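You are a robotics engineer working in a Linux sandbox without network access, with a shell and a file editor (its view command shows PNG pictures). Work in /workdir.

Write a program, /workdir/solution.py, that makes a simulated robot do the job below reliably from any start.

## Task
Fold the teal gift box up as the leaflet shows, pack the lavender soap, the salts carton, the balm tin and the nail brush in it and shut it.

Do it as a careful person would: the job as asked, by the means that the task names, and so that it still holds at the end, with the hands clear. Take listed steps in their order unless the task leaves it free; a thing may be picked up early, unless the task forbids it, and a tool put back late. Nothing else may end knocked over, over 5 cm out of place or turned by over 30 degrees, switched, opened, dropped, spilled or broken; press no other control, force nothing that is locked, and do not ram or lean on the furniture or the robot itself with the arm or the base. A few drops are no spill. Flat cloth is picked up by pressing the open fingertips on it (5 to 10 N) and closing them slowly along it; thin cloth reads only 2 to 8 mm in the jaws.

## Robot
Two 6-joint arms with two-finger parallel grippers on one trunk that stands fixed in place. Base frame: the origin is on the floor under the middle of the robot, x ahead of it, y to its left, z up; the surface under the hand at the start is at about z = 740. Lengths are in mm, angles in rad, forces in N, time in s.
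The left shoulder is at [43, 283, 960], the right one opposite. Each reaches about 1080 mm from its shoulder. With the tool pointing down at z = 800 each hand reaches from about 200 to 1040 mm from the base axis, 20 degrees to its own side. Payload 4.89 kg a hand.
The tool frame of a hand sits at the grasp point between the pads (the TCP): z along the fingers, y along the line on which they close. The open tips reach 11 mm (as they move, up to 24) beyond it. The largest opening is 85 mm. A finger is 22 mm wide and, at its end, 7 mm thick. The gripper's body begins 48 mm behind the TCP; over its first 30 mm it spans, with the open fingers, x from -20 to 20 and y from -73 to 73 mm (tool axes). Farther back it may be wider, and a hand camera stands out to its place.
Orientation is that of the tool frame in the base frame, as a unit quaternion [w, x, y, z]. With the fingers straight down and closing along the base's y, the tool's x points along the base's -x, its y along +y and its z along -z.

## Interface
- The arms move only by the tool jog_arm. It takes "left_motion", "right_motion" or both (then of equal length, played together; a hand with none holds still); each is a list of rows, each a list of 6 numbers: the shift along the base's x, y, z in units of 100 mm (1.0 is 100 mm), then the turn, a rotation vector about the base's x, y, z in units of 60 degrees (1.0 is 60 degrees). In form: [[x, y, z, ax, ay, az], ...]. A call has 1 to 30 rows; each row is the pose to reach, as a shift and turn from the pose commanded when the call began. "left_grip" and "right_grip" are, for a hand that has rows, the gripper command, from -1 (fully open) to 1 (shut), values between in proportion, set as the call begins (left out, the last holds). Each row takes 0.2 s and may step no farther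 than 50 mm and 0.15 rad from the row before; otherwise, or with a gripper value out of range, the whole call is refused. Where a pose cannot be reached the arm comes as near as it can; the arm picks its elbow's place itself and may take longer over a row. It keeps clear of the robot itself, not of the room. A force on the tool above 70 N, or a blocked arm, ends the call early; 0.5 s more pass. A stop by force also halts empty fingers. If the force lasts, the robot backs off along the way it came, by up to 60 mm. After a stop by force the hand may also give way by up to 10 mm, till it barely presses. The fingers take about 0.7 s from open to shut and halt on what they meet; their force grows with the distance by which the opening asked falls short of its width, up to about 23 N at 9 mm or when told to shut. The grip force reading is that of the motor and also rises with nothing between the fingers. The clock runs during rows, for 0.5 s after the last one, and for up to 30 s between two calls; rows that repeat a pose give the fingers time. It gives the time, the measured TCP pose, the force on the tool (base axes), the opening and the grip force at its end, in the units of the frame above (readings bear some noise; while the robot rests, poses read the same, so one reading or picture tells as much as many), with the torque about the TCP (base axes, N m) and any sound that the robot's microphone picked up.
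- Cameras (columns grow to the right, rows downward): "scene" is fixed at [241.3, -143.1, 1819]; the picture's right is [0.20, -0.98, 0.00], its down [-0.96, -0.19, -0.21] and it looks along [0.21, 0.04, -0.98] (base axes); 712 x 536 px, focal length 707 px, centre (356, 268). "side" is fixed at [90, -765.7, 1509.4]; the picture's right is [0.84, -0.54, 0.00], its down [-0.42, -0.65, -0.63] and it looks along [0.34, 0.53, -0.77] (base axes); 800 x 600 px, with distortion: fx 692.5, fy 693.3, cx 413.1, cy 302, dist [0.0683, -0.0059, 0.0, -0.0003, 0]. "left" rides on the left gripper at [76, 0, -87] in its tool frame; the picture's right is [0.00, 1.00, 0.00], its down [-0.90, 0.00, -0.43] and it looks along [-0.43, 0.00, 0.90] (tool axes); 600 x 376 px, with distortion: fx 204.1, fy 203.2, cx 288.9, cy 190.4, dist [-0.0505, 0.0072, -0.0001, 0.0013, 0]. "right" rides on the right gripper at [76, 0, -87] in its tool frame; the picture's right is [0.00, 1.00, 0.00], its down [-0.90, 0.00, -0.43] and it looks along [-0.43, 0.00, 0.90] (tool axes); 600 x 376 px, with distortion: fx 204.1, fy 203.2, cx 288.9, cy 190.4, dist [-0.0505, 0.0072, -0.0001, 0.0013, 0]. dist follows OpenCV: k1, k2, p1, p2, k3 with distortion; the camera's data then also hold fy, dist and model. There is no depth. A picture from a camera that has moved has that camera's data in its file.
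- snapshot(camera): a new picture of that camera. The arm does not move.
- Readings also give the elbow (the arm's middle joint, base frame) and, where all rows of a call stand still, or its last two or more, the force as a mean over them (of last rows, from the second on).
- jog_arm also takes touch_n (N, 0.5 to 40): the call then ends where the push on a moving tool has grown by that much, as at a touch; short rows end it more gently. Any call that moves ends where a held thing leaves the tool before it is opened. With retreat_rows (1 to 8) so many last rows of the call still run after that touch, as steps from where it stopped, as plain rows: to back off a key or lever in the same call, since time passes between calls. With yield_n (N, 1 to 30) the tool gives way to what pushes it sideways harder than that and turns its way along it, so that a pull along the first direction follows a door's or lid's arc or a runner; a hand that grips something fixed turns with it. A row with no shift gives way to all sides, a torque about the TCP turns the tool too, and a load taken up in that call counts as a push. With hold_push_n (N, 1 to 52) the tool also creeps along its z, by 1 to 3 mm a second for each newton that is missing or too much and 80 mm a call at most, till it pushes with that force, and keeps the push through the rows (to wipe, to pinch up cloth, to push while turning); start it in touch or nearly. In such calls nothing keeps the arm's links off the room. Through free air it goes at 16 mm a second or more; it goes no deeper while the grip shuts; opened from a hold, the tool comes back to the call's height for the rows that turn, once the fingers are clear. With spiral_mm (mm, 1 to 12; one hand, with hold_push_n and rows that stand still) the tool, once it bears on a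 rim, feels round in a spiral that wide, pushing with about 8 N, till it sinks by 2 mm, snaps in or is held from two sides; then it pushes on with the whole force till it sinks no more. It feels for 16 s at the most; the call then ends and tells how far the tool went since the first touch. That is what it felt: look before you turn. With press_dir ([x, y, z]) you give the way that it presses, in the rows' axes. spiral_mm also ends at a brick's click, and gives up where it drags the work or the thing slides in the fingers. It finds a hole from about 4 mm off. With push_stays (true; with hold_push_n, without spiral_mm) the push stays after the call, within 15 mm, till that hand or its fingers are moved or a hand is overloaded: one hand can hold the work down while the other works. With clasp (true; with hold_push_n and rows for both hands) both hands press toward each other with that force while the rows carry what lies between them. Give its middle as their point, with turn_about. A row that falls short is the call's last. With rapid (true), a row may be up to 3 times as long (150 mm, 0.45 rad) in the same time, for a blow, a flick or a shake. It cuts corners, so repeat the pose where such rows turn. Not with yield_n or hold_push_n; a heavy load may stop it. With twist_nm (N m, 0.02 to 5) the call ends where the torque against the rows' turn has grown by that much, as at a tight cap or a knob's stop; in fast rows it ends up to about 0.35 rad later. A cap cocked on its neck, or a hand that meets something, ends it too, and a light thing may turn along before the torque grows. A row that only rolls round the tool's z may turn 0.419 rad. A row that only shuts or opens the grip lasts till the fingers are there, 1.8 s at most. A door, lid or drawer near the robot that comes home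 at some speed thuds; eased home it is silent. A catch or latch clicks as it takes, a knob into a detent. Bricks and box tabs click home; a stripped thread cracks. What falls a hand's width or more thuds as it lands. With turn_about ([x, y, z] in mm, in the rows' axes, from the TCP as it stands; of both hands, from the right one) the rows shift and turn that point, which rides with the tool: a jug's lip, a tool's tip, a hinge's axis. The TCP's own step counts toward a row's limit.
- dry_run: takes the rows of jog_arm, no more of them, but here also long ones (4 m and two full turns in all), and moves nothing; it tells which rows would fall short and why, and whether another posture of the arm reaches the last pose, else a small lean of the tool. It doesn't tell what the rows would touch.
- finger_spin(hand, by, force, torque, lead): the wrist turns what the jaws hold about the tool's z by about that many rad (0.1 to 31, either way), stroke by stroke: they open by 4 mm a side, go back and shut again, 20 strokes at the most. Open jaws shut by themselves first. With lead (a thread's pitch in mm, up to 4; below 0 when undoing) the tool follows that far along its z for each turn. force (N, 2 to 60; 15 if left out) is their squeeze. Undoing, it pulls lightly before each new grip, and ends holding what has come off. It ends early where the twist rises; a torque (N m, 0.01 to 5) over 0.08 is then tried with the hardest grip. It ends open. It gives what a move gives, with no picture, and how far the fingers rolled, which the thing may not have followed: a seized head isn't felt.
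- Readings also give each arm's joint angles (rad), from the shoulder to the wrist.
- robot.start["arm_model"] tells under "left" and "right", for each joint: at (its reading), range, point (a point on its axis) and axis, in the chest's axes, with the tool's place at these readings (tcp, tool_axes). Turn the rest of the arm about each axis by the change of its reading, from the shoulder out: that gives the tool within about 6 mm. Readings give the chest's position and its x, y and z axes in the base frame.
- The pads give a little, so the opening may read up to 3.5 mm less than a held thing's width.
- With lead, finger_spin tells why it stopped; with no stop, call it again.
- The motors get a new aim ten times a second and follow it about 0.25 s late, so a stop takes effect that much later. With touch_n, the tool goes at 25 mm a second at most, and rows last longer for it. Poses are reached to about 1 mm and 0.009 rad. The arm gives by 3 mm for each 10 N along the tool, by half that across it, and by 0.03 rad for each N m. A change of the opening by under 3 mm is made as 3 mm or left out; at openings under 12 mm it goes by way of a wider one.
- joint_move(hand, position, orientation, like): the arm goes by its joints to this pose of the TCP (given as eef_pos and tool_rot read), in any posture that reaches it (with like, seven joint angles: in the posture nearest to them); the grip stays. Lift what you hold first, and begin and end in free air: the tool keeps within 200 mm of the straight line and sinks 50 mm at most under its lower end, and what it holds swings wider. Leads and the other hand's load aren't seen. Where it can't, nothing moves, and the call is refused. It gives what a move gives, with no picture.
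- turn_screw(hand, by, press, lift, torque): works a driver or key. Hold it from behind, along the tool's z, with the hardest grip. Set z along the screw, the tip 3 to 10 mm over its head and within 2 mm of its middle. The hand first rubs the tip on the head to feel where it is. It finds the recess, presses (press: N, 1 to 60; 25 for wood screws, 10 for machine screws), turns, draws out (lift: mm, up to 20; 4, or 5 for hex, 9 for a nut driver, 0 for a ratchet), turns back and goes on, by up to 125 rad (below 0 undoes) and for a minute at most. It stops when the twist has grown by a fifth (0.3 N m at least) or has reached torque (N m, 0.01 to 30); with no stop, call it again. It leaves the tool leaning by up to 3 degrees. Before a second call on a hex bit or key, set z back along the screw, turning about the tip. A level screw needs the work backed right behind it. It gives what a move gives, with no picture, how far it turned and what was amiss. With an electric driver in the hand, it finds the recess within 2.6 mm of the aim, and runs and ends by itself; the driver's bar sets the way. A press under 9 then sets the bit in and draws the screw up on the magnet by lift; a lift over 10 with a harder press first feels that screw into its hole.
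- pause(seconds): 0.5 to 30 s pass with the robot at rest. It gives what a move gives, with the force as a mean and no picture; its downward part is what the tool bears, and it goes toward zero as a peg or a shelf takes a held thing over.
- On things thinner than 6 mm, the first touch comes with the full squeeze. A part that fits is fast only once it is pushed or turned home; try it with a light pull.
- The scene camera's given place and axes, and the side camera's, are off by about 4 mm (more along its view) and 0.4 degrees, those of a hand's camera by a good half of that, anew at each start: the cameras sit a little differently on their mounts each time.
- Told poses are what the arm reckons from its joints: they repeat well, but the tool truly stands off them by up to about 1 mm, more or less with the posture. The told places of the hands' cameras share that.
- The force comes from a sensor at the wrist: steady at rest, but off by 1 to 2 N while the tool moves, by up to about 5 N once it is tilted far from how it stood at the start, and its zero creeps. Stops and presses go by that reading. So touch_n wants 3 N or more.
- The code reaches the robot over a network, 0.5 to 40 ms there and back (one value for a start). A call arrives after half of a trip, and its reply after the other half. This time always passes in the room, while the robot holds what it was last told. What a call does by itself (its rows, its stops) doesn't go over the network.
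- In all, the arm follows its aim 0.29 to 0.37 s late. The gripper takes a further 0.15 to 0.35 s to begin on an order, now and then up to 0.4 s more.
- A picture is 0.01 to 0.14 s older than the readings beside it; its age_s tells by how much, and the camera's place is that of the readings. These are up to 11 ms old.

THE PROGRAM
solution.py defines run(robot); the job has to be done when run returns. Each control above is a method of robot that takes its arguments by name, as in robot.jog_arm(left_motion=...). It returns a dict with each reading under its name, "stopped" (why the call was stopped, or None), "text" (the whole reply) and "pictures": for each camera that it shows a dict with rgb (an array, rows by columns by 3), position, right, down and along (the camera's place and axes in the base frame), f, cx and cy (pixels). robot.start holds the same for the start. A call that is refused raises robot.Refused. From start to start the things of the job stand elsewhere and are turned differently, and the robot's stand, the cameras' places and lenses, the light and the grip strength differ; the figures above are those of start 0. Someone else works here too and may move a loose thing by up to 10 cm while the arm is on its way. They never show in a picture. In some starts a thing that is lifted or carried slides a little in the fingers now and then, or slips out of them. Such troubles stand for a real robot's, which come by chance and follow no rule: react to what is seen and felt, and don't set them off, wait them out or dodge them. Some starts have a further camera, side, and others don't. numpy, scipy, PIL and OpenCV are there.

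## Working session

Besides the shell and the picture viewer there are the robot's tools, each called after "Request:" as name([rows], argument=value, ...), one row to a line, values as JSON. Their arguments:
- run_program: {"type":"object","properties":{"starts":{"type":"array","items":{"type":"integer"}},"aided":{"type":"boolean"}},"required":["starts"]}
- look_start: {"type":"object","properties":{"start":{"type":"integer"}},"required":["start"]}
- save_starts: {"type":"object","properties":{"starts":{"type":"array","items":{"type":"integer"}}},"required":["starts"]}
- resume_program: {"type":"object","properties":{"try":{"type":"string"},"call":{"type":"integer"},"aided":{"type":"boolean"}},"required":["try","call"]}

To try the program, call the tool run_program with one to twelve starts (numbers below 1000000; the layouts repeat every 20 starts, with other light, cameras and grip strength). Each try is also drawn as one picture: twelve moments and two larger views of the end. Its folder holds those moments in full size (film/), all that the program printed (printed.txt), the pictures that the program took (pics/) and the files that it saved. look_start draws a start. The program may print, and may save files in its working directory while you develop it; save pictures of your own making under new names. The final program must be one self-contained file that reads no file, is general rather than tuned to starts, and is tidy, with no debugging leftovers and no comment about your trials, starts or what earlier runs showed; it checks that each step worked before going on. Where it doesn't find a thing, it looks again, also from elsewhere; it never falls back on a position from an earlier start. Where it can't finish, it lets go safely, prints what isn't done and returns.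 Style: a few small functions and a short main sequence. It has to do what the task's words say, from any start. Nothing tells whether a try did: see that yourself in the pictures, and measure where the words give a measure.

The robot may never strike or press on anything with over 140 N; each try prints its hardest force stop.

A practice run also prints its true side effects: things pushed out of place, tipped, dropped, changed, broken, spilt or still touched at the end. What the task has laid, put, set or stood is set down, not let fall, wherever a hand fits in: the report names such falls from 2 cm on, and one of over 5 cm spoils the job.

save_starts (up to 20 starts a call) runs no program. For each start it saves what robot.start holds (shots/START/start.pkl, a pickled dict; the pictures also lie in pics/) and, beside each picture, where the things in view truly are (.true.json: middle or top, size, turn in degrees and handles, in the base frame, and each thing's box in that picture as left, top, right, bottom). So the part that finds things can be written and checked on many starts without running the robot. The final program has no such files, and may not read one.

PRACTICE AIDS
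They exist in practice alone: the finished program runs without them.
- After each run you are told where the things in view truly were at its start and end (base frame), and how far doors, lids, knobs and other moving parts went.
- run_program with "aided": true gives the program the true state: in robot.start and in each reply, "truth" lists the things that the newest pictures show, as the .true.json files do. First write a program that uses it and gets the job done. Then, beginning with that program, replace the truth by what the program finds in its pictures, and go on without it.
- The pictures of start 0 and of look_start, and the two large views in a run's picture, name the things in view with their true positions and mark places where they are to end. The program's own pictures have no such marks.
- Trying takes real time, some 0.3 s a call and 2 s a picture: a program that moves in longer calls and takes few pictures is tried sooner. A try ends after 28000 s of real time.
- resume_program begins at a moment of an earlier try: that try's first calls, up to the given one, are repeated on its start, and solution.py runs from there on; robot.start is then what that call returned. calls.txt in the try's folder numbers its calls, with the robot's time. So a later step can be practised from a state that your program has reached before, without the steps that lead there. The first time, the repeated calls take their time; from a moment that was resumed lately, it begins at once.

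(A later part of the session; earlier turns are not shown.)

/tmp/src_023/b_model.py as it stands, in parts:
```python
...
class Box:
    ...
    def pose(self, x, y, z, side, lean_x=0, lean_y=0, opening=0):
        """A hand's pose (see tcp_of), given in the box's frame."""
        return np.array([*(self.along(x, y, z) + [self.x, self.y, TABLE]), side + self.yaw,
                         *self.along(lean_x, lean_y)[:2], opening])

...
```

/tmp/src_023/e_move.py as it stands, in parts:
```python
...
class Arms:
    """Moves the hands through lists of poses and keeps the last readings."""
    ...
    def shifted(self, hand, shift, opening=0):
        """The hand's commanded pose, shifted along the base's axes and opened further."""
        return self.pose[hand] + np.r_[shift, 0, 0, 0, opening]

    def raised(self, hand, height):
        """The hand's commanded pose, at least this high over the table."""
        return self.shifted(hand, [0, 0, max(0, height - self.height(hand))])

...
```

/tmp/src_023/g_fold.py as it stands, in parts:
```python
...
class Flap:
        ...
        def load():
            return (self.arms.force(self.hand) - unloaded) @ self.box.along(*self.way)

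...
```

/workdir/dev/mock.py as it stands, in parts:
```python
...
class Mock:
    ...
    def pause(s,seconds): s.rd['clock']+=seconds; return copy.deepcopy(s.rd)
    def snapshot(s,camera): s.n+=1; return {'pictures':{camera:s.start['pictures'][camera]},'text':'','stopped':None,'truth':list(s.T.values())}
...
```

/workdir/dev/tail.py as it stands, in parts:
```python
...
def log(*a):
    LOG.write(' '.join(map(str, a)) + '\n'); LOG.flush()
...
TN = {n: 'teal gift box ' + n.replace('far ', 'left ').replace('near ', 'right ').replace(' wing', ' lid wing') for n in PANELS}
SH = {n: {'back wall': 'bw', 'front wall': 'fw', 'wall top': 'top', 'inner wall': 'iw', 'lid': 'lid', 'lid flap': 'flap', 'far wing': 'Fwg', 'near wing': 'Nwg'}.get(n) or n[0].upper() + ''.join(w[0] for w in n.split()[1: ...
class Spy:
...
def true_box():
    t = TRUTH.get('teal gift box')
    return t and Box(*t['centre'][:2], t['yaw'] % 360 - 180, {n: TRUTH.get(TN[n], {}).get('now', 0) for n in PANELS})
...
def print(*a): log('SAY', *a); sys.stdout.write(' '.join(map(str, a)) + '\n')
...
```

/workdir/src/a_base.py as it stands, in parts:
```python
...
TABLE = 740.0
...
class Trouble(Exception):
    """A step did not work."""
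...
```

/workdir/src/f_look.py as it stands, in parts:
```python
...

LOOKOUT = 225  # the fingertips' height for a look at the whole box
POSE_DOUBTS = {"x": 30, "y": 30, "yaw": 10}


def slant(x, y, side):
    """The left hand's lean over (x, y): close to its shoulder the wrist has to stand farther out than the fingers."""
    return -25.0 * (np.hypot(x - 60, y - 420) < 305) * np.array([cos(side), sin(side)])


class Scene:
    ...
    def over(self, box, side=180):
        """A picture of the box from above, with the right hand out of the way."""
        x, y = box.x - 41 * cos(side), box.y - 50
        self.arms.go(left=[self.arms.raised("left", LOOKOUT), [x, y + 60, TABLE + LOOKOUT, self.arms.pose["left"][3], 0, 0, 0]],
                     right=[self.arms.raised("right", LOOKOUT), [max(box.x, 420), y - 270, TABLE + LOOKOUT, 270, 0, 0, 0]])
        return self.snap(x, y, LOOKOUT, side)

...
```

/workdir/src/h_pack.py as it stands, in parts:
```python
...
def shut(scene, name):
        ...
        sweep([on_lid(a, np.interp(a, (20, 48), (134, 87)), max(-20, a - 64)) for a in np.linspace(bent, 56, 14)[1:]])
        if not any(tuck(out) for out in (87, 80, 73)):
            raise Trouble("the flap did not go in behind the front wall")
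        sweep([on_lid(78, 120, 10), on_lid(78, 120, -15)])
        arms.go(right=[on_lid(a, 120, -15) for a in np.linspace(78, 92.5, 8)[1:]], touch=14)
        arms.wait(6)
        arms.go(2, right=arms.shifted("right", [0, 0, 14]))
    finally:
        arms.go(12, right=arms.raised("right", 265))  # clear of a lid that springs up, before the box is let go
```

```bash
cd /workdir && python3 - <<'E'
import re
p='src/f_look.py'; s=open(p).read()
s=s.replace('''right=[self.arms.raised("right", LOOKOUT), [max(box.x, 420), y - 270, TABLE + LOOKOUT, 270, 0, 0, 0]])''','''right=[self.arms.raised("right", OVER_LID), [max(box.x, 420), y - 270, TABLE + OVER_LID, 270, 0, 0, 0]])''')
s=s.replace('''LOOKOUT = 225  # the fingertips' height for a look at the whole box
''','''LOOKOUT = 225  # the fingertips' height for a look at the whole box
OVER_LID = 265  # and a height that clears the lid, however it stands
''')
open(p,'w').write(s)
p='src/h_pack.py'; s=open(p).read()
s=s.replace('''arms.go(12, right=arms.raised("right", 265))  # clear of a lid that springs up, before the box is let go''','''arms.go(12, right=arms.raised("right", OVER_LID))  # the lid may spring up, so the box is held meanwhile''')
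open(p,'w').write(s)
E
cat > dev/x3.py <<'E'

# experiment: a forced failure of the first shut, or the tin stood on its rim
_go2, _run2, _ftg = Arms.go, run, find_to_grip
def go(self, step=40, touch=None, jolts=3, **paths):
    if G['mode'] == 1 and touch == 7 and not G.get('forced'):
        G['forced'] = 1; raise Trouble('forced')
    return _go2(self, step, touch, jolts, **paths)
Arms.go = go
def find_to_grip(scene, name):
    r = _ftg(scene, name)
    if G['mode'] == 2 and name == 'balm tin' and not G.get('forced'):
        G['forced'] = 1; x, y, _ = r; a = scene.arms; b = scene.box
        def at(z, o, side=180): return [x, y, TABLE + z, side, *slant(x, y, side), o]
        a.go(left=[at(110, 61), at(45, 61)], step=25); a.go(left=at(7, 61), touch=6); a.go(left=[at(7, 35)] * 6)
        a.go(25, left=[at(50, 35), b.pose(0, 215, 50, 90, 0, 0, 35), b.pose(0, 215, 9, 90, 0, 0, 35)])
        a.go(left=[b.pose(0, 215, 9, 90, 0, 0, 55)] * 5 + [b.pose(0, 215, 50, 90, 0, 0, 55), b.pose(0, 215, 50, 90, 0, 38, 55)])
        a.go(10, left=[b.pose(0, 213, 9, 90, 0, 38, 55)]); a.go(left=[b.pose(0, 213, 9, 90, 0, 38, 35)] * 6)
        a.go(15, left=[b.pose(0, 213, 50, 90, 0, 38, 35), b.pose(0, 213, 50, 90, 0, -10, 35), b.pose(0, 213, 50, 90, 0, -42, 35)])
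        a.go(left=b.pose(0, 213, 17, 90, 0, -42, 35), touch=4)
        a.go(left=[a.shifted('left', [0, 0, 0], 22)] * 6 + [a.shifted('left', [0, -30, 40], 22), a.shifted('left', [0, -30, 100], 22)])
        raise Trouble('forced')
    return r
def run(robot):
    G['mode'] = int(robot.start['left_eef_pos'][0] * 10) % 3; log('MODE', G['mode'])
    if 'MOCK' in globals(): G['mode'] = 2
    _run2(robot)
    if 'MOCK' in globals(): return
    sp = Spy(robot); o = 'WATCH'
    for dt in (0.5, 30):
        sp.pause(seconds=dt); sp.snapshot(camera='left'); t = true_box()
        o += " | " + ' '.join(f"{SH[n]}={t[n]:.1f}" for n in ('back wall', 'lid', 'lid flap') if TN[n] in FRESH)
    log(o)
E
export OMP_NUM_THREADS=1; ./build.sh dev/x3.py && (WARN=22 python3 dev/mock.py 0,10 > /tmp/m1.txt 2>&1 & WARN=22 python3 dev/mock.py 7,2 > /tmp/m2.txt 2>&1; wait; cat /tmp/m1.txt /tmp/m2.txt)
python3 - <<'E'
import pickle,glob
for d in sorted(glob.glob('/workdir/shots/*/start.pkl'),key=lambda s:int(s.split('/')[-2])):
    s=pickle.load(open(d,'rb')); print(d.split('/')[-2], int(s['left_eef_pos'][0]*10)%3, end='; ')
E
```

```text
The box is folded, packed and shut.
--- start 0 edge 305 calls 274 time 568.9
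  far side prise:599 #23 l-boat 13 w3
  far side prise:599 #23 l-gift 11 finger
The box is folded, packed and shut.
--- start 10 edge 205 calls 281 time 576.5
  far side prise:599 #23 l-boat 13 w3
  far side prise:599 #23 l-gift 11 finger
  near front ear press:527 #79 r-boat 21 body
  near back ear press:527 #90 r-boat 21 body
The box is folded, packed and shut.
--- start 7 edge 255 calls 289 time 589.5
  far side prise:599 #23 l-boat 13 w3
  far side prise:599 #23 l-gift 11 finger
  lavender soap pack:805 #210 l-boat 8 body
  lavender soap pack:805 #210 l-gift 15 finger
The box is folded, packed and shut.
--- start 2 edge 355 calls 278 time 576.9
  far side prise:599 #23 l-boat 13 w3
  far side prise:599 #23 l-gift 11 finger
  lavender soap pack:805 #203 l-boat 16 body
0 1; 1 2; 2 1; 3 0; 4 1; 5 1; 6 0; 7 2; 8 0; 9 0; 10 0; 11 1; 12 2; 13 0; 14 2; 15 0; 16 0; 17 1; 18 1; 19 1; 
```

Request:
run_program(starts=[1,7,12,14,55,61,2,4,9,10], aided=true)

```text
start 1: the program ran to its end; ended at 879 s after 387 calls; force stops 1, the hardest at 70 N; side effects: none; picture: runs/024_start1/film.png
truly, at the start (base frame, mm): teal gift box middle [392.0, -102.0, 741.0], turned 175.0 degrees; lavender soap middle [420.0, 197.0, 750.0], turned -19.0 degrees; teal gift box inside top [392.0, -104.0, 743.0], turned 175.0 degrees; salts carton middle [447.0, 331.0, 750.0], turned 118.0 degrees; balm tin middle [329.0, 225.0, 749.0], turned -59.0 degrees; nail brush middle [370.0, 320.0, 750.0], turned 85.0 degrees; gift box leaflet middle [637.0, 158.0, 873.0], turned -86.0 degrees; teal gift box left front ear middle [509.0, -4.0, 741.0], turned to -0.0 degrees (shut 90.0, open 0.0); teal gift box left side middle [499.0, -111.0, 741.0], turned to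 -0.0 degrees (shut 90.0, open 0.0); teal gift box front wall middle [402.0, 5.0, 741.0], turned to -0.0 degrees (shut 90.0, open 0.0); teal gift box wall top middle [405.0, 34.0, 741.0], turned to -0.0 degrees (shut 90.0, open 0.0); teal gift box inner wall middle [407.0, 62.0, 741.0], turned to -0.0 degrees (shut 90.0, open 0.0); teal gift box left back ear middle [489.0, -218.0, 741.0], turned to 0.0 degrees (shut 90.0, open 0.0); boat leaflet middle [651.0, -340.0, 873.0], turned 90.0 degrees; teal gift box back wall middle [383.0, -209.0, 741.0], turned to -0.0 degrees (shut 90.0, open 0.0); teal gift box right front ear middle [296.0, 15.0, 741.0], turned to -0.0 degrees (shut 90.0, open 0.0)
truly, at the end (base frame, mm): teal gift box middle [375.0, -132.0, 741.0], turned 179.0 degrees; lavender soap middle [404.0, -115.0, 753.0], turned -91.0 degrees; teal gift box inside top [375.0, -133.0, 743.0], turned 179.0 degrees; salts carton middle [341.0, -108.0, 753.0], turned 179.0 degrees; balm tin middle [403.0, -177.0, 752.0], turned -170.0 degrees; nail brush middle [341.0, -169.0, 753.0], turned 179.0 degrees; teal gift box lid middle [374.0, -139.0, 793.0], turned to 91.9 degrees (shut 90.0, open 0.0); teal gift box left lid wing middle [450.0, -137.0, 774.0], turned to 93.7 degrees (shut 90.0, open 0.0); teal gift box left back ear middle [426.0, -211.0, 767.0], turned to 89.5 degrees (shut 90.0, open 0.0); teal gift box back wall middle [373.0, -214.0, 767.0], turned to 87.5 degrees (shut 90.0, open 0.0); teal gift box left side middle [456.0, -134.0, 767.0], turned to 89.9 degrees (shut 90.0, open 0.0); teal gift box wall top middle [377.0, -53.0, 793.0], turned to 82.3 degrees (shut 90.0, open 0.0); teal gift box right back ear middle [320.0, -209.0, 767.0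], turned to 89.4 degrees (shut 90.0, open 0.0); teal gift box right lid wing middle [299.0, -133.0, 774.0], turned to 93.8 degrees (shut 90.0, open 0.0); teal gift box lid flap middle [376.0, -61.0, 773.0], turned to 87.7 degrees (shut 90.0, open 0.0); teal gift box left front ear middle [429.0, -55.0, 767.0], turned to 89.6 degrees (shut 90.0, open 0.0)
truly, parts that move: teal gift box left front ear turns from 90 (shut) to 0 (open) degrees: -0 at the start, -65 to 154.1 on the way, 89.6 at the end; teal gift box left side turns from 90 (shut) to 0 (open) degrees: -0 at the start, -0 to 156.8 on the way, 89.9 at the end; teal gift box front wall turns from 90 (shut) to 0 (open) degrees: -0 at the start, -0 to 90.5 on the way, 89.5 at the end; teal gift box wall top turns from 90 (shut) to 0 (open) degrees: -0 at the start, -0.1 to 98.2 on the way, 82.3 at the end; teal gift box inner wall turns from 90 (shut) to 0 (open) degrees: -0 at the start, -1.4 to 110.2 on the way, 96.8 at the end; teal gift box left back ear turns from 90 (shut) to 0 (open) degrees: 0 at the start, -64.9 to 153.5 on the way, 89.5 at the end; teal gift box back wall turns from 90 (shut) to 0 (open) degrees: -0 at the start, -1.3 to 87.5 on the way, 87.5 at the end; teal gift box right front ear turns from 90 (shut) to 0 (open) degrees: -0 at the start, -64.1 to 153.9 on the way, 89.8 at the end
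The balm tin is not done yet: forced.
The balm tin is not done yet: stopped in row 10 (left hand): the held thing left the tool; the commanded pose is now the measured one.
The box is folded, packed and shut.

start 7: the program ran to its end; ended at 939 s after 433 calls; force stops 0; side effects: none; picture: runs/024_start7/film.png
truly, at the start (base frame, mm): teal gift box middle [413.0, -136.0, 741.0], turned 160.0 degrees; lavender soap middle [539.0, 167.0, 750.0], turned -66.0 degrees; teal gift box inside top [413.0, -137.0, 743.0], turned 160.0 degrees; salts carton middle [402.0, 297.0, 750.0], turned 46.0 degrees; balm tin middle [336.0, 150.0, 749.0], turned 70.0 degrees; nail brush middle [322.0, 352.0, 750.0], turned 101.0 degrees; teal gift box left front ear middle [550.0, -71.0, 741.0], turned to -0.0 degrees (shut 90.0, open 0.0); gift box leaflet middle [705.0, 125.0, 873.0], turned -92.0 degrees; teal gift box left side middle [514.0, -172.0, 741.0], turned to -0.0 degrees (shut 90.0, open 0.0); teal gift box wall top middle [459.0, -8.0, 741.0], turned to -0.0 degrees (shut 90.0, open 0.0); teal gift box front wall middle [449.0, -35.0, 741.0], turned to -0.0 degrees (shut 90.0, open 0.0); teal gift box inner wall middle [469.0, 19.0, 741.0], turned to -0.0 degrees (shut 90.0, open 0.0); boat leaflet middle [701.0, -340.0, 873.0], turned 90.0 degrees; teal gift box left back ear middle [478.0, -272.0, 741.0], turned to 0.0 degrees (shut 90.0, open 0.0); teal gift box right front ear middle [349.0, 2.0, 741.0], turned to -0.0 degrees (shut 90.0, open 0.0); teal gift box back wall middle [377.0, -237.0, 741.0], turned to -0.0 degrees (shut 90.0, open 0.0)
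truly, at the end (base frame, mm): teal gift box middle [425.0, -129.0, 741.0], turned 179.0 degrees; lavender soap middle [455.0, -111.0, 753.0], turned -91.0 degrees; teal gift box inside top [425.0, -131.0, 743.0], turned 179.0 degrees; salts carton middle [391.0, -106.0, 753.0], turned -1.0 degrees; balm tin middle [456.0, -172.0, 753.0], turned -58.0 degrees; nail brush middle [392.0, -167.0, 753.0], turned 179.0 degrees; teal gift box lid middle [425.0, -136.0, 793.0], turned to 91.8 degrees (shut 90.0, open 0.0); teal gift box left lid wing middle [501.0, -135.0, 774.0], turned to 92.8 degrees (shut 90.0, open 0.0); teal gift box left back ear middle [477.0, -209.0, 767.0], turned to 89.4 degrees (shut 90.0, open 0.0); teal gift box back wall middle [423.0, -212.0, 767.0], turned to 87.5 degrees (shut 90.0, open 0.0); teal gift box left side middle [507.0, -131.0, 767.0], turned to 89.8 degrees (shut 90.0, open 0.0); teal gift box wall top middle [427.0, -51.0, 793.0], turned to 81.5 degrees (shut 90.0, open 0.0); teal gift box right back ear middle [370.0, -207.0, 767.0], turned to 89.4 degrees (shut 90.0, open 0.0); teal gift box lid flap middle [427.0, -59.0, 773.0], turned to 87.9 degrees (shut 90.0, open 0.0); teal gift box right lid wing middle [349.0, -131.0, 774.0], turned to 92.2 degrees (shut 90.0, open 0.0); teal gift box left front ear middle [479.0, -52.0, 767.0], turned to 89.6 degrees (shut 90.0, open 0.0)
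truly, parts that move: teal gift box left front ear turns from 90 (shut) to 0 (open) degrees: -0 at the start, -54.5 to 154.3 on the way, 89.6 at the end; teal gift box left side turns from 90 (shut) to 0 (open) degrees: -0 at the start, -0 to 153.6 on the way, 89.8 at the end; teal gift box wall top turns from 90 (shut) to 0 (open) degrees: -0 at the start, -0 to 98.2 on the way, 81.5 at the end; teal gift box front wall turns from 90 (shut) to 0 (open) degrees: -0 at the start, -0 to 90.5 on the way, 89.5 at the end; teal gift box inner wall turns from 90 (shut) to 0 (open) degrees: -0 at the start, -0.7 to 108.5 on the way, 97.6 at the end; teal gift box left back ear turns from 90 (shut) to 0 (open) degrees: 0 at the start, -54.4 to 153 on the way, 89.4 at the end; teal gift box right front ear turns from 90 (shut) to 0 (open) degrees: -0 at the start, -62.7 to 153.7 on the way, 89.6 at the end; teal gift box back wall turns from 90 (shut) to 0 (open) degrees: -0 at the start, -1.6 to 87.5 on the way, 87.5 at the end
The lid flap is not done yet: the finger slipped over its edge.
The balm tin is not done yet: forced.
The balm tin is not done yet: it stood on its rim.
The box is folded, packed and shut.

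start 12: the program ran to its end; ended at 873 s after 383 calls; force stops 0; side effects: none; picture: runs/024_start12/film.png
truly, at the start (base frame, mm): teal gift box middle [332.0, -205.0, 741.0], turned 175.0 degrees; lavender soap middle [485.0, 184.0, 750.0], turned -102.0 degrees; teal gift box inside top [332.0, -206.0, 743.0], turned 175.0 degrees; salts carton middle [384.0, 204.0, 750.0], turned 163.0 degrees; balm tin middle [277.0, 190.0, 749.0], turned 50.0 degrees; nail brush middle [439.0, 45.0, 750.0], turned 36.0 degrees; boat leaflet middle [651.0, -440.0, 873.0], turned 90.0 degrees; teal gift box left side middle [439.0, -214.0, 741.0], turned to -0.0 degrees (shut 90.0, open 0.0); gift box leaflet middle [656.0, 26.0, 873.0], turned -90.0 degrees; teal gift box left back ear middle [430.0, -320.0, 741.0], turned to 0.0 degrees (shut 90.0, open 0.0); teal gift box left front ear middle [447.0, -106.0, 741.0], turned to -0.0 degrees (shut 90.0, open 0.0); boat hull middle [855.0, -220.0, 764.0], turned 90.0 degrees; teal gift box left lid wing middle [411.0, -424.0, 741.0], turned to 0.0 degrees (shut 90.0, open 0.0); teal gift box back wall middle [323.0, -312.0, 741.0], turned to -0.0 degrees (shut 90.0, open 0.0); boat funnel middle [905.0, 115.0, 762.0], turned 90.0 degrees; teal gift box front wall middle [341.0, -98.0, 741.0], turned to -0.0 degrees (shut 90.0, open 0.0)
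truly, at the end (base frame, mm): teal gift box middle [375.0, -133.0, 741.0], turned 179.0 degrees; lavender soap middle [404.0, -116.0, 753.0], turned -91.0 degrees; teal gift box inside top [375.0, -135.0, 743.0], turned 179.0 degrees; salts carton middle [341.0, -108.0, 753.0], turned 180.0 degrees; nail brush middle [341.0, -169.0, 753.0], turned 0.0 degrees; teal gift box lid middle [375.0, -140.0, 793.0], turned to 91.9 degrees (shut 90.0, open 0.0); teal gift box left lid wing middle [451.0, -138.0, 774.0], turned to 92.5 degrees (shut 90.0, open 0.0); teal gift box left back ear middle [427.0, -212.0, 767.0], turned to 89.4 degrees (shut 90.0, open 0.0); teal gift box back wall middle [374.0, -216.0, 767.0], turned to 87.5 degrees (shut 90.0, open 0.0); teal gift box left side middle [457.0, -134.0, 767.0], turned to 89.8 degrees (shut 90.0, open 0.0); teal gift box wall top middle [376.0, -54.0, 793.0], turned to 82.9 degrees (shut 90.0, open 0.0); teal gift box right back ear middle [321.0, -211.0, 767.0], turned to 89.4 degrees (shut 90.0, open 0.0); teal gift box right lid wing middle [299.0, -135.0, 774.0], turned to 92.5 degrees (shut 90.0, open 0.0); teal gift box lid flap middle [376.0, -63.0, 773.0], turned to 87.7 degrees (shut 90.0, open 0.0); teal gift box left front ear middle [428.0, -55.0, 767.0], turned to 89.6 degrees (shut 90.0, open 0.0); teal gift box inner wall middle [376.0, -58.0, 768.0], turned to 96.2 degrees (shut 90.0, open 0.0)
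truly, parts that move: teal gift box left side turns from 90 (shut) to 0 (open) degrees: -0 at the start, -0 to 153.7 on the way, 89.8 at the end; teal gift box left back ear turns from 90 (shut) to 0 (open) degrees: 0 at the start, -54.6 to 154 on the way, 89.4 at the end; teal gift box left front ear turns from 90 (shut) to 0 (open) degrees: -0 at the start, -54.6 to 154.2 on the way, 89.6 at the end; teal gift box left lid wing turns from 90 (shut) to 0 (open) degrees: 0 at the start, 0 to 158.1 on the way, 92.5 at the end; teal gift box back wall turns from 90 (shut) to 0 (open) degrees: -0 at the start, -2.5 to 87.5 on the way, 87.5 at the end; teal gift box front wall turns from 90 (shut) to 0 (open) degrees: -0 at the start, -0 to 90.5 on the way, 89.5 at the end; teal gift box inner wall turns from 90 (shut) to 0 (open) degrees: -0 at the start, -0.6 to 109.6 on the way, 96.2 at the end; teal gift box wall top turns from 90 (shut) to 0 (open) degrees: -0 at the start, -0.1 to 98.2 on the way, 82.9 at the end
The balm tin is not done yet: forced.
The balm tin is not done yet: it stood on its rim.
The box is folded, packed and shut.

start 14: the program ran to its end; ended at 845 s after 378 calls; force stops 0; side effects: none; picture: runs/024_start14/film.png
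truly, at the start (base frame, mm): teal gift box middle [404.0, -120.0, 741.0], turned -170.0 degrees; lavender soap middle [519.0, 376.0, 750.0], turned 165.0 degrees; teal gift box inside top [404.0, -122.0, 743.0], turned -170.0 degrees; salts carton middle [519.0, 217.0, 750.0], turned 150.0 degrees; balm tin middle [329.0, 146.0, 749.0], turned 128.0 degrees; nail brush middle [412.0, 331.0, 750.0], turned 102.0 degrees; teal gift box left side middle [509.0, -101.0, 741.0], turned to -0.0 degrees (shut 90.0, open 0.0); gift box leaflet middle [701.0, 170.0, 873.0], turned -90.0 degrees; teal gift box left back ear middle [528.0, -207.0, 741.0], turned to 0.0 degrees (shut 90.0, open 0.0); teal gift box left front ear middle [490.0, 4.0, 741.0], turned to -0.0 degrees (shut 90.0, open 0.0); teal gift box back wall middle [423.0, -226.0, 741.0], turned to -0.0 degrees (shut 90.0, open 0.0); teal gift box front wall middle [385.0, -15.0, 741.0], turned to -0.0 degrees (shut 90.0, open 0.0); boat leaflet middle [701.0, -340.0, 873.0], turned 90.0 degrees; teal gift box left lid wing middle [537.0, -312.0, 741.0], turned to 0.0 degrees (shut 90.0, open 0.0); teal gift box wall top middle [380.0, 14.0, 741.0], turned to -0.0 degrees (shut 90.0, open 0.0); teal gift box inner wall middle [375.0, 42.0, 741.0], turned to -0.0 degrees (shut 90.0, open 0.0)
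truly, at the end (base frame, mm): teal gift box middle [427.0, -127.0, 741.0], turned 179.0 degrees; lavender soap middle [456.0, -111.0, 753.0], turned 89.0 degrees; teal gift box inside top [427.0, -128.0, 743.0], turned 179.0 degrees; salts carton middle [392.0, -104.0, 753.0], turned 179.0 degrees; balm tin middle [456.0, -172.0, 753.0], turned -81.0 degrees; nail brush middle [393.0, -165.0, 753.0], turned 179.0 degrees; teal gift box lid middle [427.0, -134.0, 792.0], turned to 92.8 degrees (shut 90.0, open 0.0); teal gift box left lid wing middle [503.0, -132.0, 772.0], turned to 93.3 degrees (shut 90.0, open 0.0); teal gift box left back ear middle [478.0, -206.0, 767.0], turned to 89.5 degrees (shut 90.0, open 0.0); teal gift box back wall middle [425.0, -209.0, 767.0], turned to 87.6 degrees (shut 90.0, open 0.0); teal gift box left side middle [508.0, -128.0, 767.0], turned to 90.1 degrees (shut 90.0, open 0.0); teal gift box wall top middle [429.0, -48.0, 793.0], turned to 83.6 degrees (shut 90.0, open 0.0); teal gift box right back ear middle [372.0, -204.0, 767.0], turned to 89.4 degrees (shut 90.0, open 0.0); teal gift box right lid wing middle [351.0, -129.0, 772.0], turned to 93.1 degrees (shut 90.0, open 0.0); teal gift box lid flap middle [428.0, -57.0, 770.0], turned to 86.9 degrees (shut 90.0, open 0.0); teal gift box left front ear middle [481.0, -49.0, 767.0], turned to 89.6 degrees (shut 90.0, open 0.0)
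truly, parts that move: teal gift box left side turns from 90 (shut) to 0 (open) degrees: -0 at the start, -0 to 155.8 on the way, 90.1 at the end; teal gift box left back ear turns from 90 (shut) to 0 (open) degrees: 0 at the start, -61.9 to 153.8 on the way, 89.5 at the end; teal gift box left front ear turns from 90 (shut) to 0 (open) degrees: -0 at the start, -61.9 to 153.6 on the way, 89.6 at the end; teal gift box back wall turns from 90 (shut) to 0 (open) degrees: -0 at the start, -1.3 to 87.6 on the way, 87.6 at the end; teal gift box front wall turns from 90 (shut) to 0 (open) degrees: -0 at the start, -0 to 90.5 on the way, 89.5 at the end; teal gift box left lid wing turns from 90 (shut) to 0 (open) degrees: 0 at the start, 0 to 159.5 on the way, 93.3 at the end; teal gift box wall top turns from 90 (shut) to 0 (open) degrees: -0 at the start, -0.1 to 98.3 on the way, 83.6 at the end; teal gift box inner wall turns from 90 (shut) to 0 (open) degrees: -0 at the start, -0.8 to 109.4 on the way, 95.6 at the end
The balm tin is not done yet: forced.
The balm tin is not done yet: it stood on its rim.
The box is folded, packed and shut.

start 55: the program ran to its end; ended at 845 s after 358 calls; force stops 0; side effects: none; picture: runs/024_start55/film.png
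truly, at the start (base frame, mm): teal gift box middle [346.0, -56.0, 741.0], turned -173.0 degrees; lavender soap middle [496.0, 111.0, 750.0], turned 88.0 degrees; teal gift box inside top [346.0, -58.0, 743.0], turned -173.0 degrees; salts carton middle [417.0, 284.0, 750.0], turned -128.0 degrees; balm tin middle [306.0, 247.0, 749.0], turned 39.0 degrees; nail brush middle [475.0, 206.0, 750.0], turned 168.0 degrees; teal gift box left back ear middle [465.0, -149.0, 741.0], turned to 0.0 degrees (shut 90.0, open 0.0); teal gift box left side middle [452.0, -43.0, 741.0], turned to -0.0 degrees (shut 90.0, open 0.0); gift box leaflet middle [657.0, 124.0, 873.0], turned -89.0 degrees; boat leaflet middle [651.0, -340.0, 873.0], turned 90.0 degrees; teal gift box left lid wing middle [467.0, -255.0, 741.0], turned to 0.0 degrees (shut 90.0, open 0.0); teal gift box left front ear middle [439.0, 64.0, 741.0], turned to -0.0 degrees (shut 90.0, open 0.0); teal gift box back wall middle [358.0, -162.0, 741.0], turned to -0.0 degrees (shut 90.0, open 0.0); teal gift box lid middle [371.0, -264.0, 741.0], turned to 0.0 degrees (shut 90.0, open 0.0); teal gift box front wall middle [333.0, 51.0, 741.0], turned to -0.0 degrees (shut 90.0, open 0.0); teal gift box wall top middle [330.0, 79.0, 741.0], turned to -0.0 degrees (shut 90.0, open 0.0)
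truly, at the end (base frame, mm): teal gift box middle [377.0, -134.0, 741.0], turned -180.0 degrees; lavender soap middle [407.0, -115.0, 753.0], turned 90.0 degrees; teal gift box inside top [377.0, -136.0, 743.0], turned -180.0 degrees; salts carton middle [342.0, -111.0, 753.0], turned -180.0 degrees; balm tin middle [407.0, -176.0, 753.0], turned -54.0 degrees; nail brush middle [345.0, -173.0, 753.0], turned -180.0 degrees; teal gift box lid middle [377.0, -141.0, 792.0], turned to 92.5 degrees (shut 90.0, open 0.0); teal gift box left lid wing middle [454.0, -138.0, 773.0], turned to 91.5 degrees (shut 90.0, open 0.0); teal gift box left back ear middle [431.0, -213.0, 767.0], turned to 89.4 degrees (shut 90.0, open 0.0); teal gift box back wall middle [378.0, -217.0, 767.0], turned to 87.5 degrees (shut 90.0, open 0.0); teal gift box left side middle [459.0, -134.0, 767.0], turned to 89.5 degrees (shut 90.0, open 0.0); teal gift box wall top middle [377.0, -56.0, 793.0], turned to 82.9 degrees (shut 90.0, open 0.0); teal gift box right back ear middle [324.0, -213.0, 767.0], turned to 89.4 degrees (shut 90.0, open 0.0); teal gift box right lid wing middle [301.0, -138.0, 773.0], turned to 92.2 degrees (shut 90.0, open 0.0); teal gift box lid flap middle [377.0, -64.0, 771.0], turned to 87.2 degrees (shut 90.0, open 0.0); teal gift box left front ear middle [430.0, -56.0, 767.0], turned to 89.6 degrees (shut 90.0, open 0.0)
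truly, parts that move: teal gift box left back ear turns from 90 (shut) to 0 (open) degrees: 0 at the start, -59.2 to 153.7 on the way, 89.4 at the end; teal gift box left side turns from 90 (shut) to 0 (open) degrees: -0 at the start, -0 to 155 on the way, 89.5 at the end; teal gift box left lid wing turns from 90 (shut) to 0 (open) degrees: 0 at the start, 0 to 157.3 on the way, 91.5 at the end; teal gift box left front ear turns from 90 (shut) to 0 (open) degrees: -0 at the start, -59.2 to 154 on the way, 89.6 at the end; teal gift box back wall turns from 90 (shut) to 0 (open) degrees: -0 at the start, -1.3 to 87.5 on the way, 87.5 at the end; teal gift box lid turns from 90 (shut) to 0 (open) degrees: 0 at the start, -0.3 to 92.6 on the way, 92.5 at the end; teal gift box front wall turns from 90 (shut) to 0 (open) degrees: -0 at the start, -0 to 90.5 on the way, 89.5 at the end; teal gift box wall top turns from 90 (shut) to 0 (open) degrees: -0 at the start, -0.1 to 98.1 on the way, 82.9 at the end
The lid is not done yet: forced.
The box is folded, packed and shut.

start 61: the program ran to its end; ended at 850 s after 358 calls; force stops 0; side effects: none; picture: runs/024_start61/film.png
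truly, at the start (base frame, mm): teal gift box middle [392.0, -102.0, 741.0], turned 175.0 degrees; lavender soap middle [420.0, 197.0, 750.0], turned -19.0 degrees; teal gift box inside top [392.0, -104.0, 743.0], turned 175.0 degrees; salts carton middle [447.0, 331.0, 750.0], turned 118.0 degrees; balm tin middle [329.0, 225.0, 749.0], turned -59.0 degrees; nail brush middle [370.0, 320.0, 750.0], turned 85.0 degrees; gift box leaflet middle [637.0, 158.0, 873.0], turned -86.0 degrees; teal gift box left front ear middle [509.0, -4.0, 741.0], turned to -0.0 degrees (shut 90.0, open 0.0); teal gift box left side middle [499.0, -111.0, 741.0], turned to -0.0 degrees (shut 90.0, open 0.0); teal gift box front wall middle [402.0, 5.0, 741.0], turned to -0.0 degrees (shut 90.0, open 0.0); teal gift box wall top middle [405.0, 34.0, 741.0], turned to -0.0 degrees (shut 90.0, open 0.0); teal gift box left back ear middle [489.0, -218.0, 741.0], turned to 0.0 degrees (shut 90.0, open 0.0); teal gift box inner wall middle [407.0, 62.0, 741.0], turned to -0.0 degrees (shut 90.0, open 0.0); boat leaflet middle [651.0, -340.0, 873.0], turned 90.0 degrees; teal gift box back wall middle [383.0, -209.0, 741.0], turned to -0.0 degrees (shut 90.0, open 0.0); teal gift box right front ear middle [296.0, 15.0, 741.0], turned to -0.0 degrees (shut 90.0, open 0.0)
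truly, at the end (base frame, mm): teal gift box middle [374.0, -130.0, 741.0], turned 179.0 degrees; lavender soap middle [404.0, -113.0, 753.0], turned -91.0 degrees; teal gift box inside top [374.0, -132.0, 743.0], turned 179.0 degrees; salts carton middle [341.0, -107.0, 753.0], turned 179.0 degrees; balm tin middle [404.0, -176.0, 753.0], turned -148.0 degrees; nail brush middle [340.0, -170.0, 753.0], turned 180.0 degrees; teal gift box lid middle [374.0, -137.0, 791.0], turned to 93.2 degrees (shut 90.0, open 0.0); teal gift box left lid wing middle [451.0, -135.0, 772.0], turned to 90.9 degrees (shut 90.0, open 0.0); teal gift box back wall middle [373.0, -213.0, 767.0], turned to 87.6 degrees (shut 90.0, open 0.0); teal gift box left side middle [456.0, -131.0, 767.0], turned to 90.1 degrees (shut 90.0, open 0.0); teal gift box wall top middle [376.0, -51.0, 793.0], turned to 82.8 degrees (shut 90.0, open 0.0); teal gift box right back ear middle [320.0, -208.0, 767.0], turned to 89.5 degrees (shut 90.0, open 0.0); teal gift box right lid wing middle [299.0, -133.0, 772.0], turned to 93.2 degrees (shut 90.0, open 0.0); teal gift box lid flap middle [376.0, -60.0, 769.0], turned to 86.5 degrees (shut 90.0, open 0.0); teal gift box left front ear middle [428.0, -52.0, 767.0], turned to 89.6 degrees (shut 90.0, open 0.0); teal gift box inner wall middle [376.0, -55.0, 768.0], turned to 96.3 degrees (shut 90.0, open 0.0)
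truly, parts that move: teal gift box left front ear turns from 90 (shut) to 0 (open) degrees: -0 at the start, -63.2 to 153.7 on the way, 89.6 at the end; teal gift box left side turns from 90 (shut) to 0 (open) degrees: -0 at the start, -0 to 156.2 on the way, 90.1 at the end; teal gift box front wall turns from 90 (shut) to 0 (open) degrees: -0 at the start, -0 to 90.5 on the way, 89.5 at the end; teal gift box wall top turns from 90 (shut) to 0 (open) degrees: -0 at the start, -0.1 to 98.3 on the way, 82.8 at the end; teal gift box left back ear turns from 90 (shut) to 0 (open) degrees: 0 at the start, -63.2 to 153.7 on the way, 89.5 at the end; teal gift box inner wall turns from 90 (shut) to 0 (open) degrees: -0 at the start, -1.5 to 108.9 on the way, 96.3 at the end; teal gift box back wall turns from 90 (shut) to 0 (open) degrees: -0 at the start, -1.2 to 87.6 on the way, 87.6 at the end; teal gift box right front ear turns from 90 (shut) to 0 (open) degrees: -0 at the start, -64.9 to 154.2 on the way, 89.6 at the end
The lid is not done yet: forced.
The box is folded, packed and shut.

start 2: the program ran to its end; ended at 818 s after 344 calls; force stops 0; side effects: none; picture: runs/024_start2/film.png
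truly, at the start (base frame, mm): teal gift box middle [494.0, -26.0, 741.0], turned -167.0 degrees; lavender soap middle [628.0, 192.0, 750.0], turned 106.0 degrees; teal gift box inside top [494.0, -28.0, 743.0], turned -167.0 degrees; salts carton middle [543.0, 213.0, 750.0], turned -132.0 degrees; balm tin middle [437.0, 223.0, 749.0], turned 134.0 degrees; nail brush middle [520.0, 365.0, 750.0], turned -27.0 degrees; teal gift box left side middle [598.0, -2.0, 741.0], turned to -0.0 degrees (shut 90.0, open 0.0); teal gift box left back ear middle [622.0, -106.0, 741.0], turned to 0.0 degrees (shut 90.0, open 0.0); teal gift box back wall middle [518.0, -131.0, 741.0], turned to -0.0 degrees (shut 90.0, open 0.0); teal gift box left front ear middle [574.0, 103.0, 741.0], turned to -0.0 degrees (shut 90.0, open 0.0); teal gift box front wall middle [469.0, 78.0, 741.0], turned to -0.0 degrees (shut 90.0, open 0.0); teal gift box right side middle [390.0, -51.0, 741.0], turned to -0.0 degrees (shut 90.0, open 0.0); teal gift box wall top middle [463.0, 106.0, 741.0], turned to -0.0 degrees (shut 90.0, open 0.0); teal gift box right back ear middle [414.0, -155.0, 741.0], turned to 0.0 degrees (shut 90.0, open 0.0); teal gift box left lid wing middle [637.0, -211.0, 741.0], turned to 0.0 degrees (shut 90.0, open 0.0); teal gift box lid middle [542.0, -230.0, 741.0], turned to 0.0 degrees (shut 90.0, open 0.0)
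truly, at the end (base frame, mm): teal gift box middle [521.0, -127.0, 741.0], turned 179.0 degrees; lavender soap middle [550.0, -110.0, 753.0], turned 89.0 degrees; teal gift box inside top [521.0, -129.0, 743.0], turned 179.0 degrees; salts carton middle [487.0, -105.0, 753.0], turned 179.0 degrees; balm tin middle [551.0, -172.0, 753.0], turned 40.0 degrees; nail brush middle [489.0, -166.0, 753.0], turned -1.0 degrees; teal gift box lid middle [521.0, -135.0, 793.0], turned to 92.1 degrees (shut 90.0, open 0.0); teal gift box left lid wing middle [597.0, -132.0, 773.0], turned to 92.8 degrees (shut 90.0, open 0.0); teal gift box left back ear middle [573.0, -207.0, 767.0], turned to 89.5 degrees (shut 90.0, open 0.0); teal gift box back wall middle [520.0, -210.0, 767.0], turned to 87.5 degrees (shut 90.0, open 0.0); teal gift box left side middle [603.0, -129.0, 767.0], turned to 90.1 degrees (shut 90.0, open 0.0); teal gift box wall top middle [522.0, -49.0, 793.0], turned to 81.7 degrees (shut 90.0, open 0.0); teal gift box right back ear middle [467.0, -205.0, 767.0], turned to 89.5 degrees (shut 90.0, open 0.0); teal gift box right lid wing middle [445.0, -130.0, 773.0], turned to 92.8 degrees (shut 90.0, open 0.0); teal gift box lid flap middle [522.0, -57.0, 773.0], turned to 87.6 degrees (shut 90.0, open 0.0); teal gift box left front ear middle [575.0, -50.0, 767.0], turned to 89.6 degrees (shut 90.0, open 0.0)
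truly, parts that move: teal gift box left side turns from 90 (shut) to 0 (open) degrees: -0 at the start, -0 to 151.6 on the way, 90.1 at the end; teal gift box left back ear turns from 90 (shut) to 0 (open) degrees: 0 at the start, -47.1 to 154.1 on the way, 89.5 at the end; teal gift box back wall turns from 90 (shut) to 0 (open) degrees: -0 at the start, -2.4 to 87.5 on the way, 87.5 at the end; teal gift box left front ear turns from 90 (shut) to 0 (open) degrees: -0 at the start, -47.1 to 154.3 on the way, 89.6 at the end; teal gift box front wall turns from 90 (shut) to 0 (open) degrees: -0 at the start, -0 to 90.5 on the way, 89.5 at the end; teal gift box right side turns from 90 (shut) to 0 (open) degrees: -0 at the start, -0 to 157.7 on the way, 90.1 at the end; teal gift box wall top turns from 90 (shut) to 0 (open) degrees: -0 at the start, -0 to 98.2 on the way, 81.7 at the end; teal gift box right back ear turns from 90 (shut) to 0 (open) degrees: 0 at the start, -68 to 154.5 on the way, 89.5 at the end
The lid is not done yet: forced.
The box is folded, packed and shut.

start 4: the program ran to its end; ended at 812 s after 348 calls; force stops 0; side effects: none; picture: runs/024_start4/film.png
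truly, at the start (base frame, mm): teal gift box middle [447.0, -225.0, 741.0], turned -174.0 degrees; lavender soap middle [494.0, 271.0, 750.0], turned -120.0 degrees; teal gift box inside top [448.0, -227.0, 743.0], turned -174.0 degrees; salts carton middle [388.0, 111.0, 750.0], turned 76.0 degrees; balm tin middle [500.0, 126.0, 749.0], turned -60.0 degrees; nail brush middle [454.0, 192.0, 750.0], turned 8.0 degrees; gift box leaflet middle [699.0, 0.0, 873.0], turned -90.0 degrees; teal gift box left front ear middle [542.0, -107.0, 741.0], turned to -0.0 degrees (shut 90.0, open 0.0); teal gift box left side middle [554.0, -214.0, 741.0], turned to -0.0 degrees (shut 90.0, open 0.0); teal gift box front wall middle [436.0, -118.0, 741.0], turned to -0.0 degrees (shut 90.0, open 0.0); teal gift box wall top middle [433.0, -90.0, 741.0], turned to -0.0 degrees (shut 90.0, open 0.0); teal gift box inner wall middle [430.0, -61.0, 741.0], turned to -0.0 degrees (shut 90.0, open 0.0); teal gift box left back ear middle [565.0, -320.0, 741.0], turned to 0.0 degrees (shut 90.0, open 0.0); teal gift box back wall middle [459.0, -332.0, 741.0], turned to -0.0 degrees (shut 90.0, open 0.0); boat leaflet middle [701.0, -440.0, 873.0], turned 90.0 degrees; teal gift box right front ear middle [330.0, -130.0, 741.0], turned to -0.0 degrees (shut 90.0, open 0.0)
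truly, at the end (base frame, mm): teal gift box middle [426.0, -129.0, 741.0], turned 179.0 degrees; lavender soap middle [454.0, -112.0, 753.0], turned 89.0 degrees; teal gift box inside top [425.0, -130.0, 743.0], turned 179.0 degrees; salts carton middle [390.0, -106.0, 753.0], turned 180.0 degrees; balm tin middle [455.0, -173.0, 753.0], turned -151.0 degrees; nail brush middle [393.0, -167.0, 753.0], turned -1.0 degrees; teal gift box lid middle [425.0, -136.0, 791.0], turned to 93.4 degrees (shut 90.0, open 0.0); teal gift box left back ear middle [478.0, -207.0, 767.0], turned to 89.5 degrees (shut 90.0, open 0.0); teal gift box left lid wing middle [502.0, -133.0, 771.0], turned to 91.6 degrees (shut 90.0, open 0.0); teal gift box back wall middle [425.0, -211.0, 767.0], turned to 87.6 degrees (shut 90.0, open 0.0); teal gift box left side middle [507.0, -129.0, 767.0], turned to 89.9 degrees (shut 90.0, open 0.0); teal gift box wall top middle [426.0, -50.0, 793.0], turned to 82.3 degrees (shut 90.0, open 0.0); teal gift box right back ear middle [372.0, -206.0, 767.0], turned to 89.4 degrees (shut 90.0, open 0.0); teal gift box right lid wing middle [349.0, -132.0, 771.0], turned to 91.8 degrees (shut 90.0, open 0.0); teal gift box lid flap middle [426.0, -58.0, 769.0], turned to 86.4 degrees (shut 90.0, open 0.0); teal gift box inner wall middle [426.0, -54.0, 768.0], turned to 96.9 degrees (shut 90.0, open 0.0)
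truly, parts that move: teal gift box left front ear turns from 90 (shut) to 0 (open) degrees: -0 at the start, -58.7 to 153.9 on the way, 89.6 at the end; teal gift box left side turns from 90 (shut) to 0 (open) degrees: -0 at the start, -0 to 154.9 on the way, 89.9 at the end; teal gift box front wall turns from 90 (shut) to 0 (open) degrees: -0 at the start, -0 to 90.5 on the way, 89.5 at the end; teal gift box wall top turns from 90 (shut) to 0 (open) degrees: -0 at the start, -0.1 to 98.2 on the way, 82.3 at the end; teal gift box inner wall turns from 90 (shut) to 0 (open) degrees: -0 at the start, -0.6 to 108.7 on the way, 96.9 at the end; teal gift box left back ear turns from 90 (shut) to 0 (open) degrees: 0 at the start, -58.7 to 154 on the way, 89.5 at the end; teal gift box back wall turns from 90 (shut) to 0 (open) degrees: -0 at the start, -2.2 to 87.6 on the way, 87.6 at the end; teal gift box right front ear turns from 90 (shut) to 0 (open) degrees: -0 at the start, -68.1 to 154.3 on the way, 89.6 at the end
The salts carton is not done yet: the fingers shut to 34 mm.
The lid is not done yet: forced.
The box is folded, packed and shut.

start 9: the program ran to its end; ended at 806 s after 339 calls; force stops 1, the hardest at 70 N; side effects: none; picture: runs/024_start9/film.png
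truly, at the start (base frame, mm): teal gift box middle [461.0, 11.0, 741.0], turned -175.0 degrees; lavender soap middle [291.0, 201.0, 750.0], turned 81.0 degrees; teal gift box inside top [461.0, 10.0, 743.0], turned -175.0 degrees; salts carton middle [377.0, 381.0, 750.0], turned -48.0 degrees; balm tin middle [563.0, 310.0, 749.0], turned -73.0 degrees; nail brush middle [406.0, 285.0, 750.0], turned -100.0 degrees; teal gift box left side middle [568.0, 21.0, 741.0], turned to -0.0 degrees (shut 90.0, open 0.0); teal gift box left back ear middle [577.0, -86.0, 741.0], turned to 0.0 degrees (shut 90.0, open 0.0); teal gift box back wall middle [471.0, -96.0, 741.0], turned to -0.0 degrees (shut 90.0, open 0.0); teal gift box left front ear middle [558.0, 128.0, 741.0], turned to -0.0 degrees (shut 90.0, open 0.0); teal gift box front wall middle [452.0, 118.0, 741.0], turned to -0.0 degrees (shut 90.0, open 0.0); gift box leaflet middle [705.0, 212.0, 873.0], turned -91.0 degrees; teal gift box left lid wing middle [576.0, -192.0, 741.0], turned to 0.0 degrees (shut 90.0, open 0.0); teal gift box wall top middle [449.0, 147.0, 741.0], turned to -0.0 degrees (shut 90.0, open 0.0); teal gift box lid middle [480.0, -197.0, 741.0], turned to 0.0 degrees (shut 90.0, open 0.0); teal gift box right side middle [355.0, 2.0, 741.0], turned to -0.0 degrees (shut 90.0, open 0.0)
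truly, at the end (base frame, mm): teal gift box middle [426.0, -124.0, 741.0], turned 180.0 degrees; lavender soap middle [456.0, -110.0, 753.0], turned 90.0 degrees; teal gift box inside top [426.0, -126.0, 743.0], turned 180.0 degrees; salts carton middle [391.0, -105.0, 753.0], turned -1.0 degrees; balm tin middle [455.0, -171.0, 753.0], turned -163.0 degrees; nail brush middle [391.0, -166.0, 753.0], turned 0.0 degrees; teal gift box lid middle [425.0, -131.0, 790.0], turned to 94.0 degrees (shut 90.0, open 0.0); teal gift box left back ear middle [478.0, -203.0, 767.0], turned to 89.5 degrees (shut 90.0, open 0.0); teal gift box left lid wing middle [502.0, -129.0, 770.0], turned to 92.1 degrees (shut 90.0, open 0.0); teal gift box back wall middle [425.0, -207.0, 767.0], turned to 87.6 degrees (shut 90.0, open 0.0); teal gift box left side middle [507.0, -125.0, 767.0], turned to 89.9 degrees (shut 90.0, open 0.0); teal gift box wall top middle [426.0, -46.0, 793.0], turned to 81.7 degrees (shut 90.0, open 0.0); teal gift box right back ear middle [372.0, -203.0, 767.0], turned to 89.5 degrees (shut 90.0, open 0.0); teal gift box right lid wing middle [350.0, -128.0, 770.0], turned to 93.6 degrees (shut 90.0, open 0.0); teal gift box lid flap middle [426.0, -54.0, 767.0], turned to 85.7 degrees (shut 90.0, open 0.0); teal gift box inner wall middle [426.0, -50.0, 768.0], turned to 97.4 degrees (shut 90.0, open 0.0)
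truly, parts that move: teal gift box left side turns from 90 (shut) to 0 (open) degrees: -0 at the start, -0 to 154.9 on the way, 89.9 at the end; teal gift box left back ear turns from 90 (shut) to 0 (open) degrees: 0 at the start, -58.9 to 153.7 on the way, 89.5 at the end; teal gift box back wall turns from 90 (shut) to 0 (open) degrees: -0 at the start, -1.2 to 87.6 on the way, 87.6 at the end; teal gift box left front ear turns from 90 (shut) to 0 (open) degrees: -0 at the start, -58.9 to 153.6 on the way, 89.6 at the end; teal gift box front wall turns from 90 (shut) to 0 (open) degrees: -0 at the start, -0 to 90.5 on the way, 89.5 at the end; teal gift box left lid wing turns from 90 (shut) to 0 (open) degrees: 0 at the start, 0 to 157.6 on the way, 92.1 at the end; teal gift box wall top turns from 90 (shut) to 0 (open) degrees: -0 at the start, -0.1 to 98.2 on the way, 81.7 at the end; teal gift box lid turns from 90 (shut) to 0 (open) degrees: 0 at the start, -0.4 to 94.1 on the way, 94 at the end
The box is folded, packed and shut.

start 10: the program ran to its end; ended at 798 s after 337 calls; force stops 0; side effects: none; picture: runs/024_start10/film.png
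truly, at the start (base frame, mm): teal gift box middle [382.0, -195.0, 741.0], turned 165.0 degrees; lavender soap middle [353.0, 91.0, 750.0], turned 167.0 degrees; teal gift box inside top [381.0, -197.0, 743.0], turned 165.0 degrees; salts carton middle [252.0, 95.0, 750.0], turned -26.0 degrees; balm tin middle [469.0, 108.0, 749.0], turned 48.0 degrees; nail brush middle [320.0, 213.0, 750.0], turned -22.0 degrees; boat leaflet middle [651.0, -440.0, 873.0], turned 90.0 degrees; teal gift box left back ear middle [458.0, -325.0, 741.0], turned to 0.0 degrees (shut 90.0, open 0.0); teal gift box left side middle [485.0, -222.0, 741.0], turned to -0.0 degrees (shut 90.0, open 0.0); gift box leaflet middle [648.0, 68.0, 873.0], turned -90.0 degrees; teal gift box left lid wing middle [421.0, -425.0, 741.0], turned to 0.0 degrees (shut 90.0, open 0.0); teal gift box back wall middle [354.0, -299.0, 741.0], turned to -0.0 degrees (shut 90.0, open 0.0); teal gift box left front ear middle [513.0, -118.0, 741.0], turned to -0.0 degrees (shut 90.0, open 0.0); teal gift box lid middle [328.0, -397.0, 741.0], turned to 0.0 degrees (shut 90.0, open 0.0); teal gift box front wall middle [409.0, -91.0, 741.0], turned to -0.0 degrees (shut 90.0, open 0.0); teal gift box wall top middle [416.0, -63.0, 741.0], turned to -0.0 degrees (shut 90.0, open 0.0)
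truly, at the end (base frame, mm): teal gift box middle [376.0, -130.0, 741.0], turned 179.0 degrees; lavender soap middle [405.0, -114.0, 753.0], turned 89.0 degrees; teal gift box inside top [376.0, -132.0, 743.0], turned 179.0 degrees; salts carton middle [342.0, -107.0, 753.0], turned -1.0 degrees; balm tin middle [406.0, -176.0, 753.0], turned -43.0 degrees; nail brush middle [343.0, -168.0, 753.0], turned -1.0 degrees; teal gift box lid middle [376.0, -137.0, 792.0], turned to 92.6 degrees (shut 90.0, open 0.0); teal gift box left lid wing middle [452.0, -136.0, 773.0], turned to 92.7 degrees (shut 90.0, open 0.0); teal gift box left back ear middle [428.0, -210.0, 767.0], turned to 89.5 degrees (shut 90.0, open 0.0); teal gift box back wall middle [375.0, -213.0, 767.0], turned to 87.5 degrees (shut 90.0, open 0.0); teal gift box left side middle [458.0, -132.0, 767.0], turned to 89.8 degrees (shut 90.0, open 0.0); teal gift box wall top middle [378.0, -52.0, 793.0], turned to 82.0 degrees (shut 90.0, open 0.0); teal gift box right back ear middle [321.0, -208.0, 767.0], turned to 89.4 degrees (shut 90.0, open 0.0); teal gift box right lid wing middle [300.0, -133.0, 773.0], turned to 92.3 degrees (shut 90.0, open 0.0); teal gift box lid flap middle [378.0, -60.0, 771.0], turned to 87.1 degrees (shut 90.0, open 0.0); teal gift box left front ear middle [430.0, -53.0, 767.0], turned to 89.6 degrees (shut 90.0, open 0.0)
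truly, parts that move: teal gift box left back ear turns from 90 (shut) to 0 (open) degrees: 0 at the start, -55.7 to 153.7 on the way, 89.5 at the end; teal gift box left side turns from 90 (shut) to 0 (open) degrees: -0 at the start, -0 to 154 on the way, 89.8 at the end; teal gift box left lid wing turns from 90 (shut) to 0 (open) degrees: 0 at the start, 0 to 158.4 on the way, 92.7 at the end; teal gift box back wall turns from 90 (shut) to 0 (open) degrees: -0 at the start, -1.3 to 87.5 on the way, 87.5 at the end; teal gift box left front ear turns from 90 (shut) to 0 (open) degrees: -0 at the start, -55.7 to 153.6 on the way, 89.6 at the end; teal gift box lid turns from 90 (shut) to 0 (open) degrees: 0 at the start, -0.4 to 92.6 on the way, 92.6 at the end; teal gift box front wall turns from 90 (shut) to 0 (open) degrees: -0 at the start, -0 to 90.5 on the way, 89.5 at the end; teal gift box wall top turns from 90 (shut) to 0 (open) degrees: -0 at the start, -0.1 to 98.2 on the way, 82 at the end
The box is folded, packed and shut.
```

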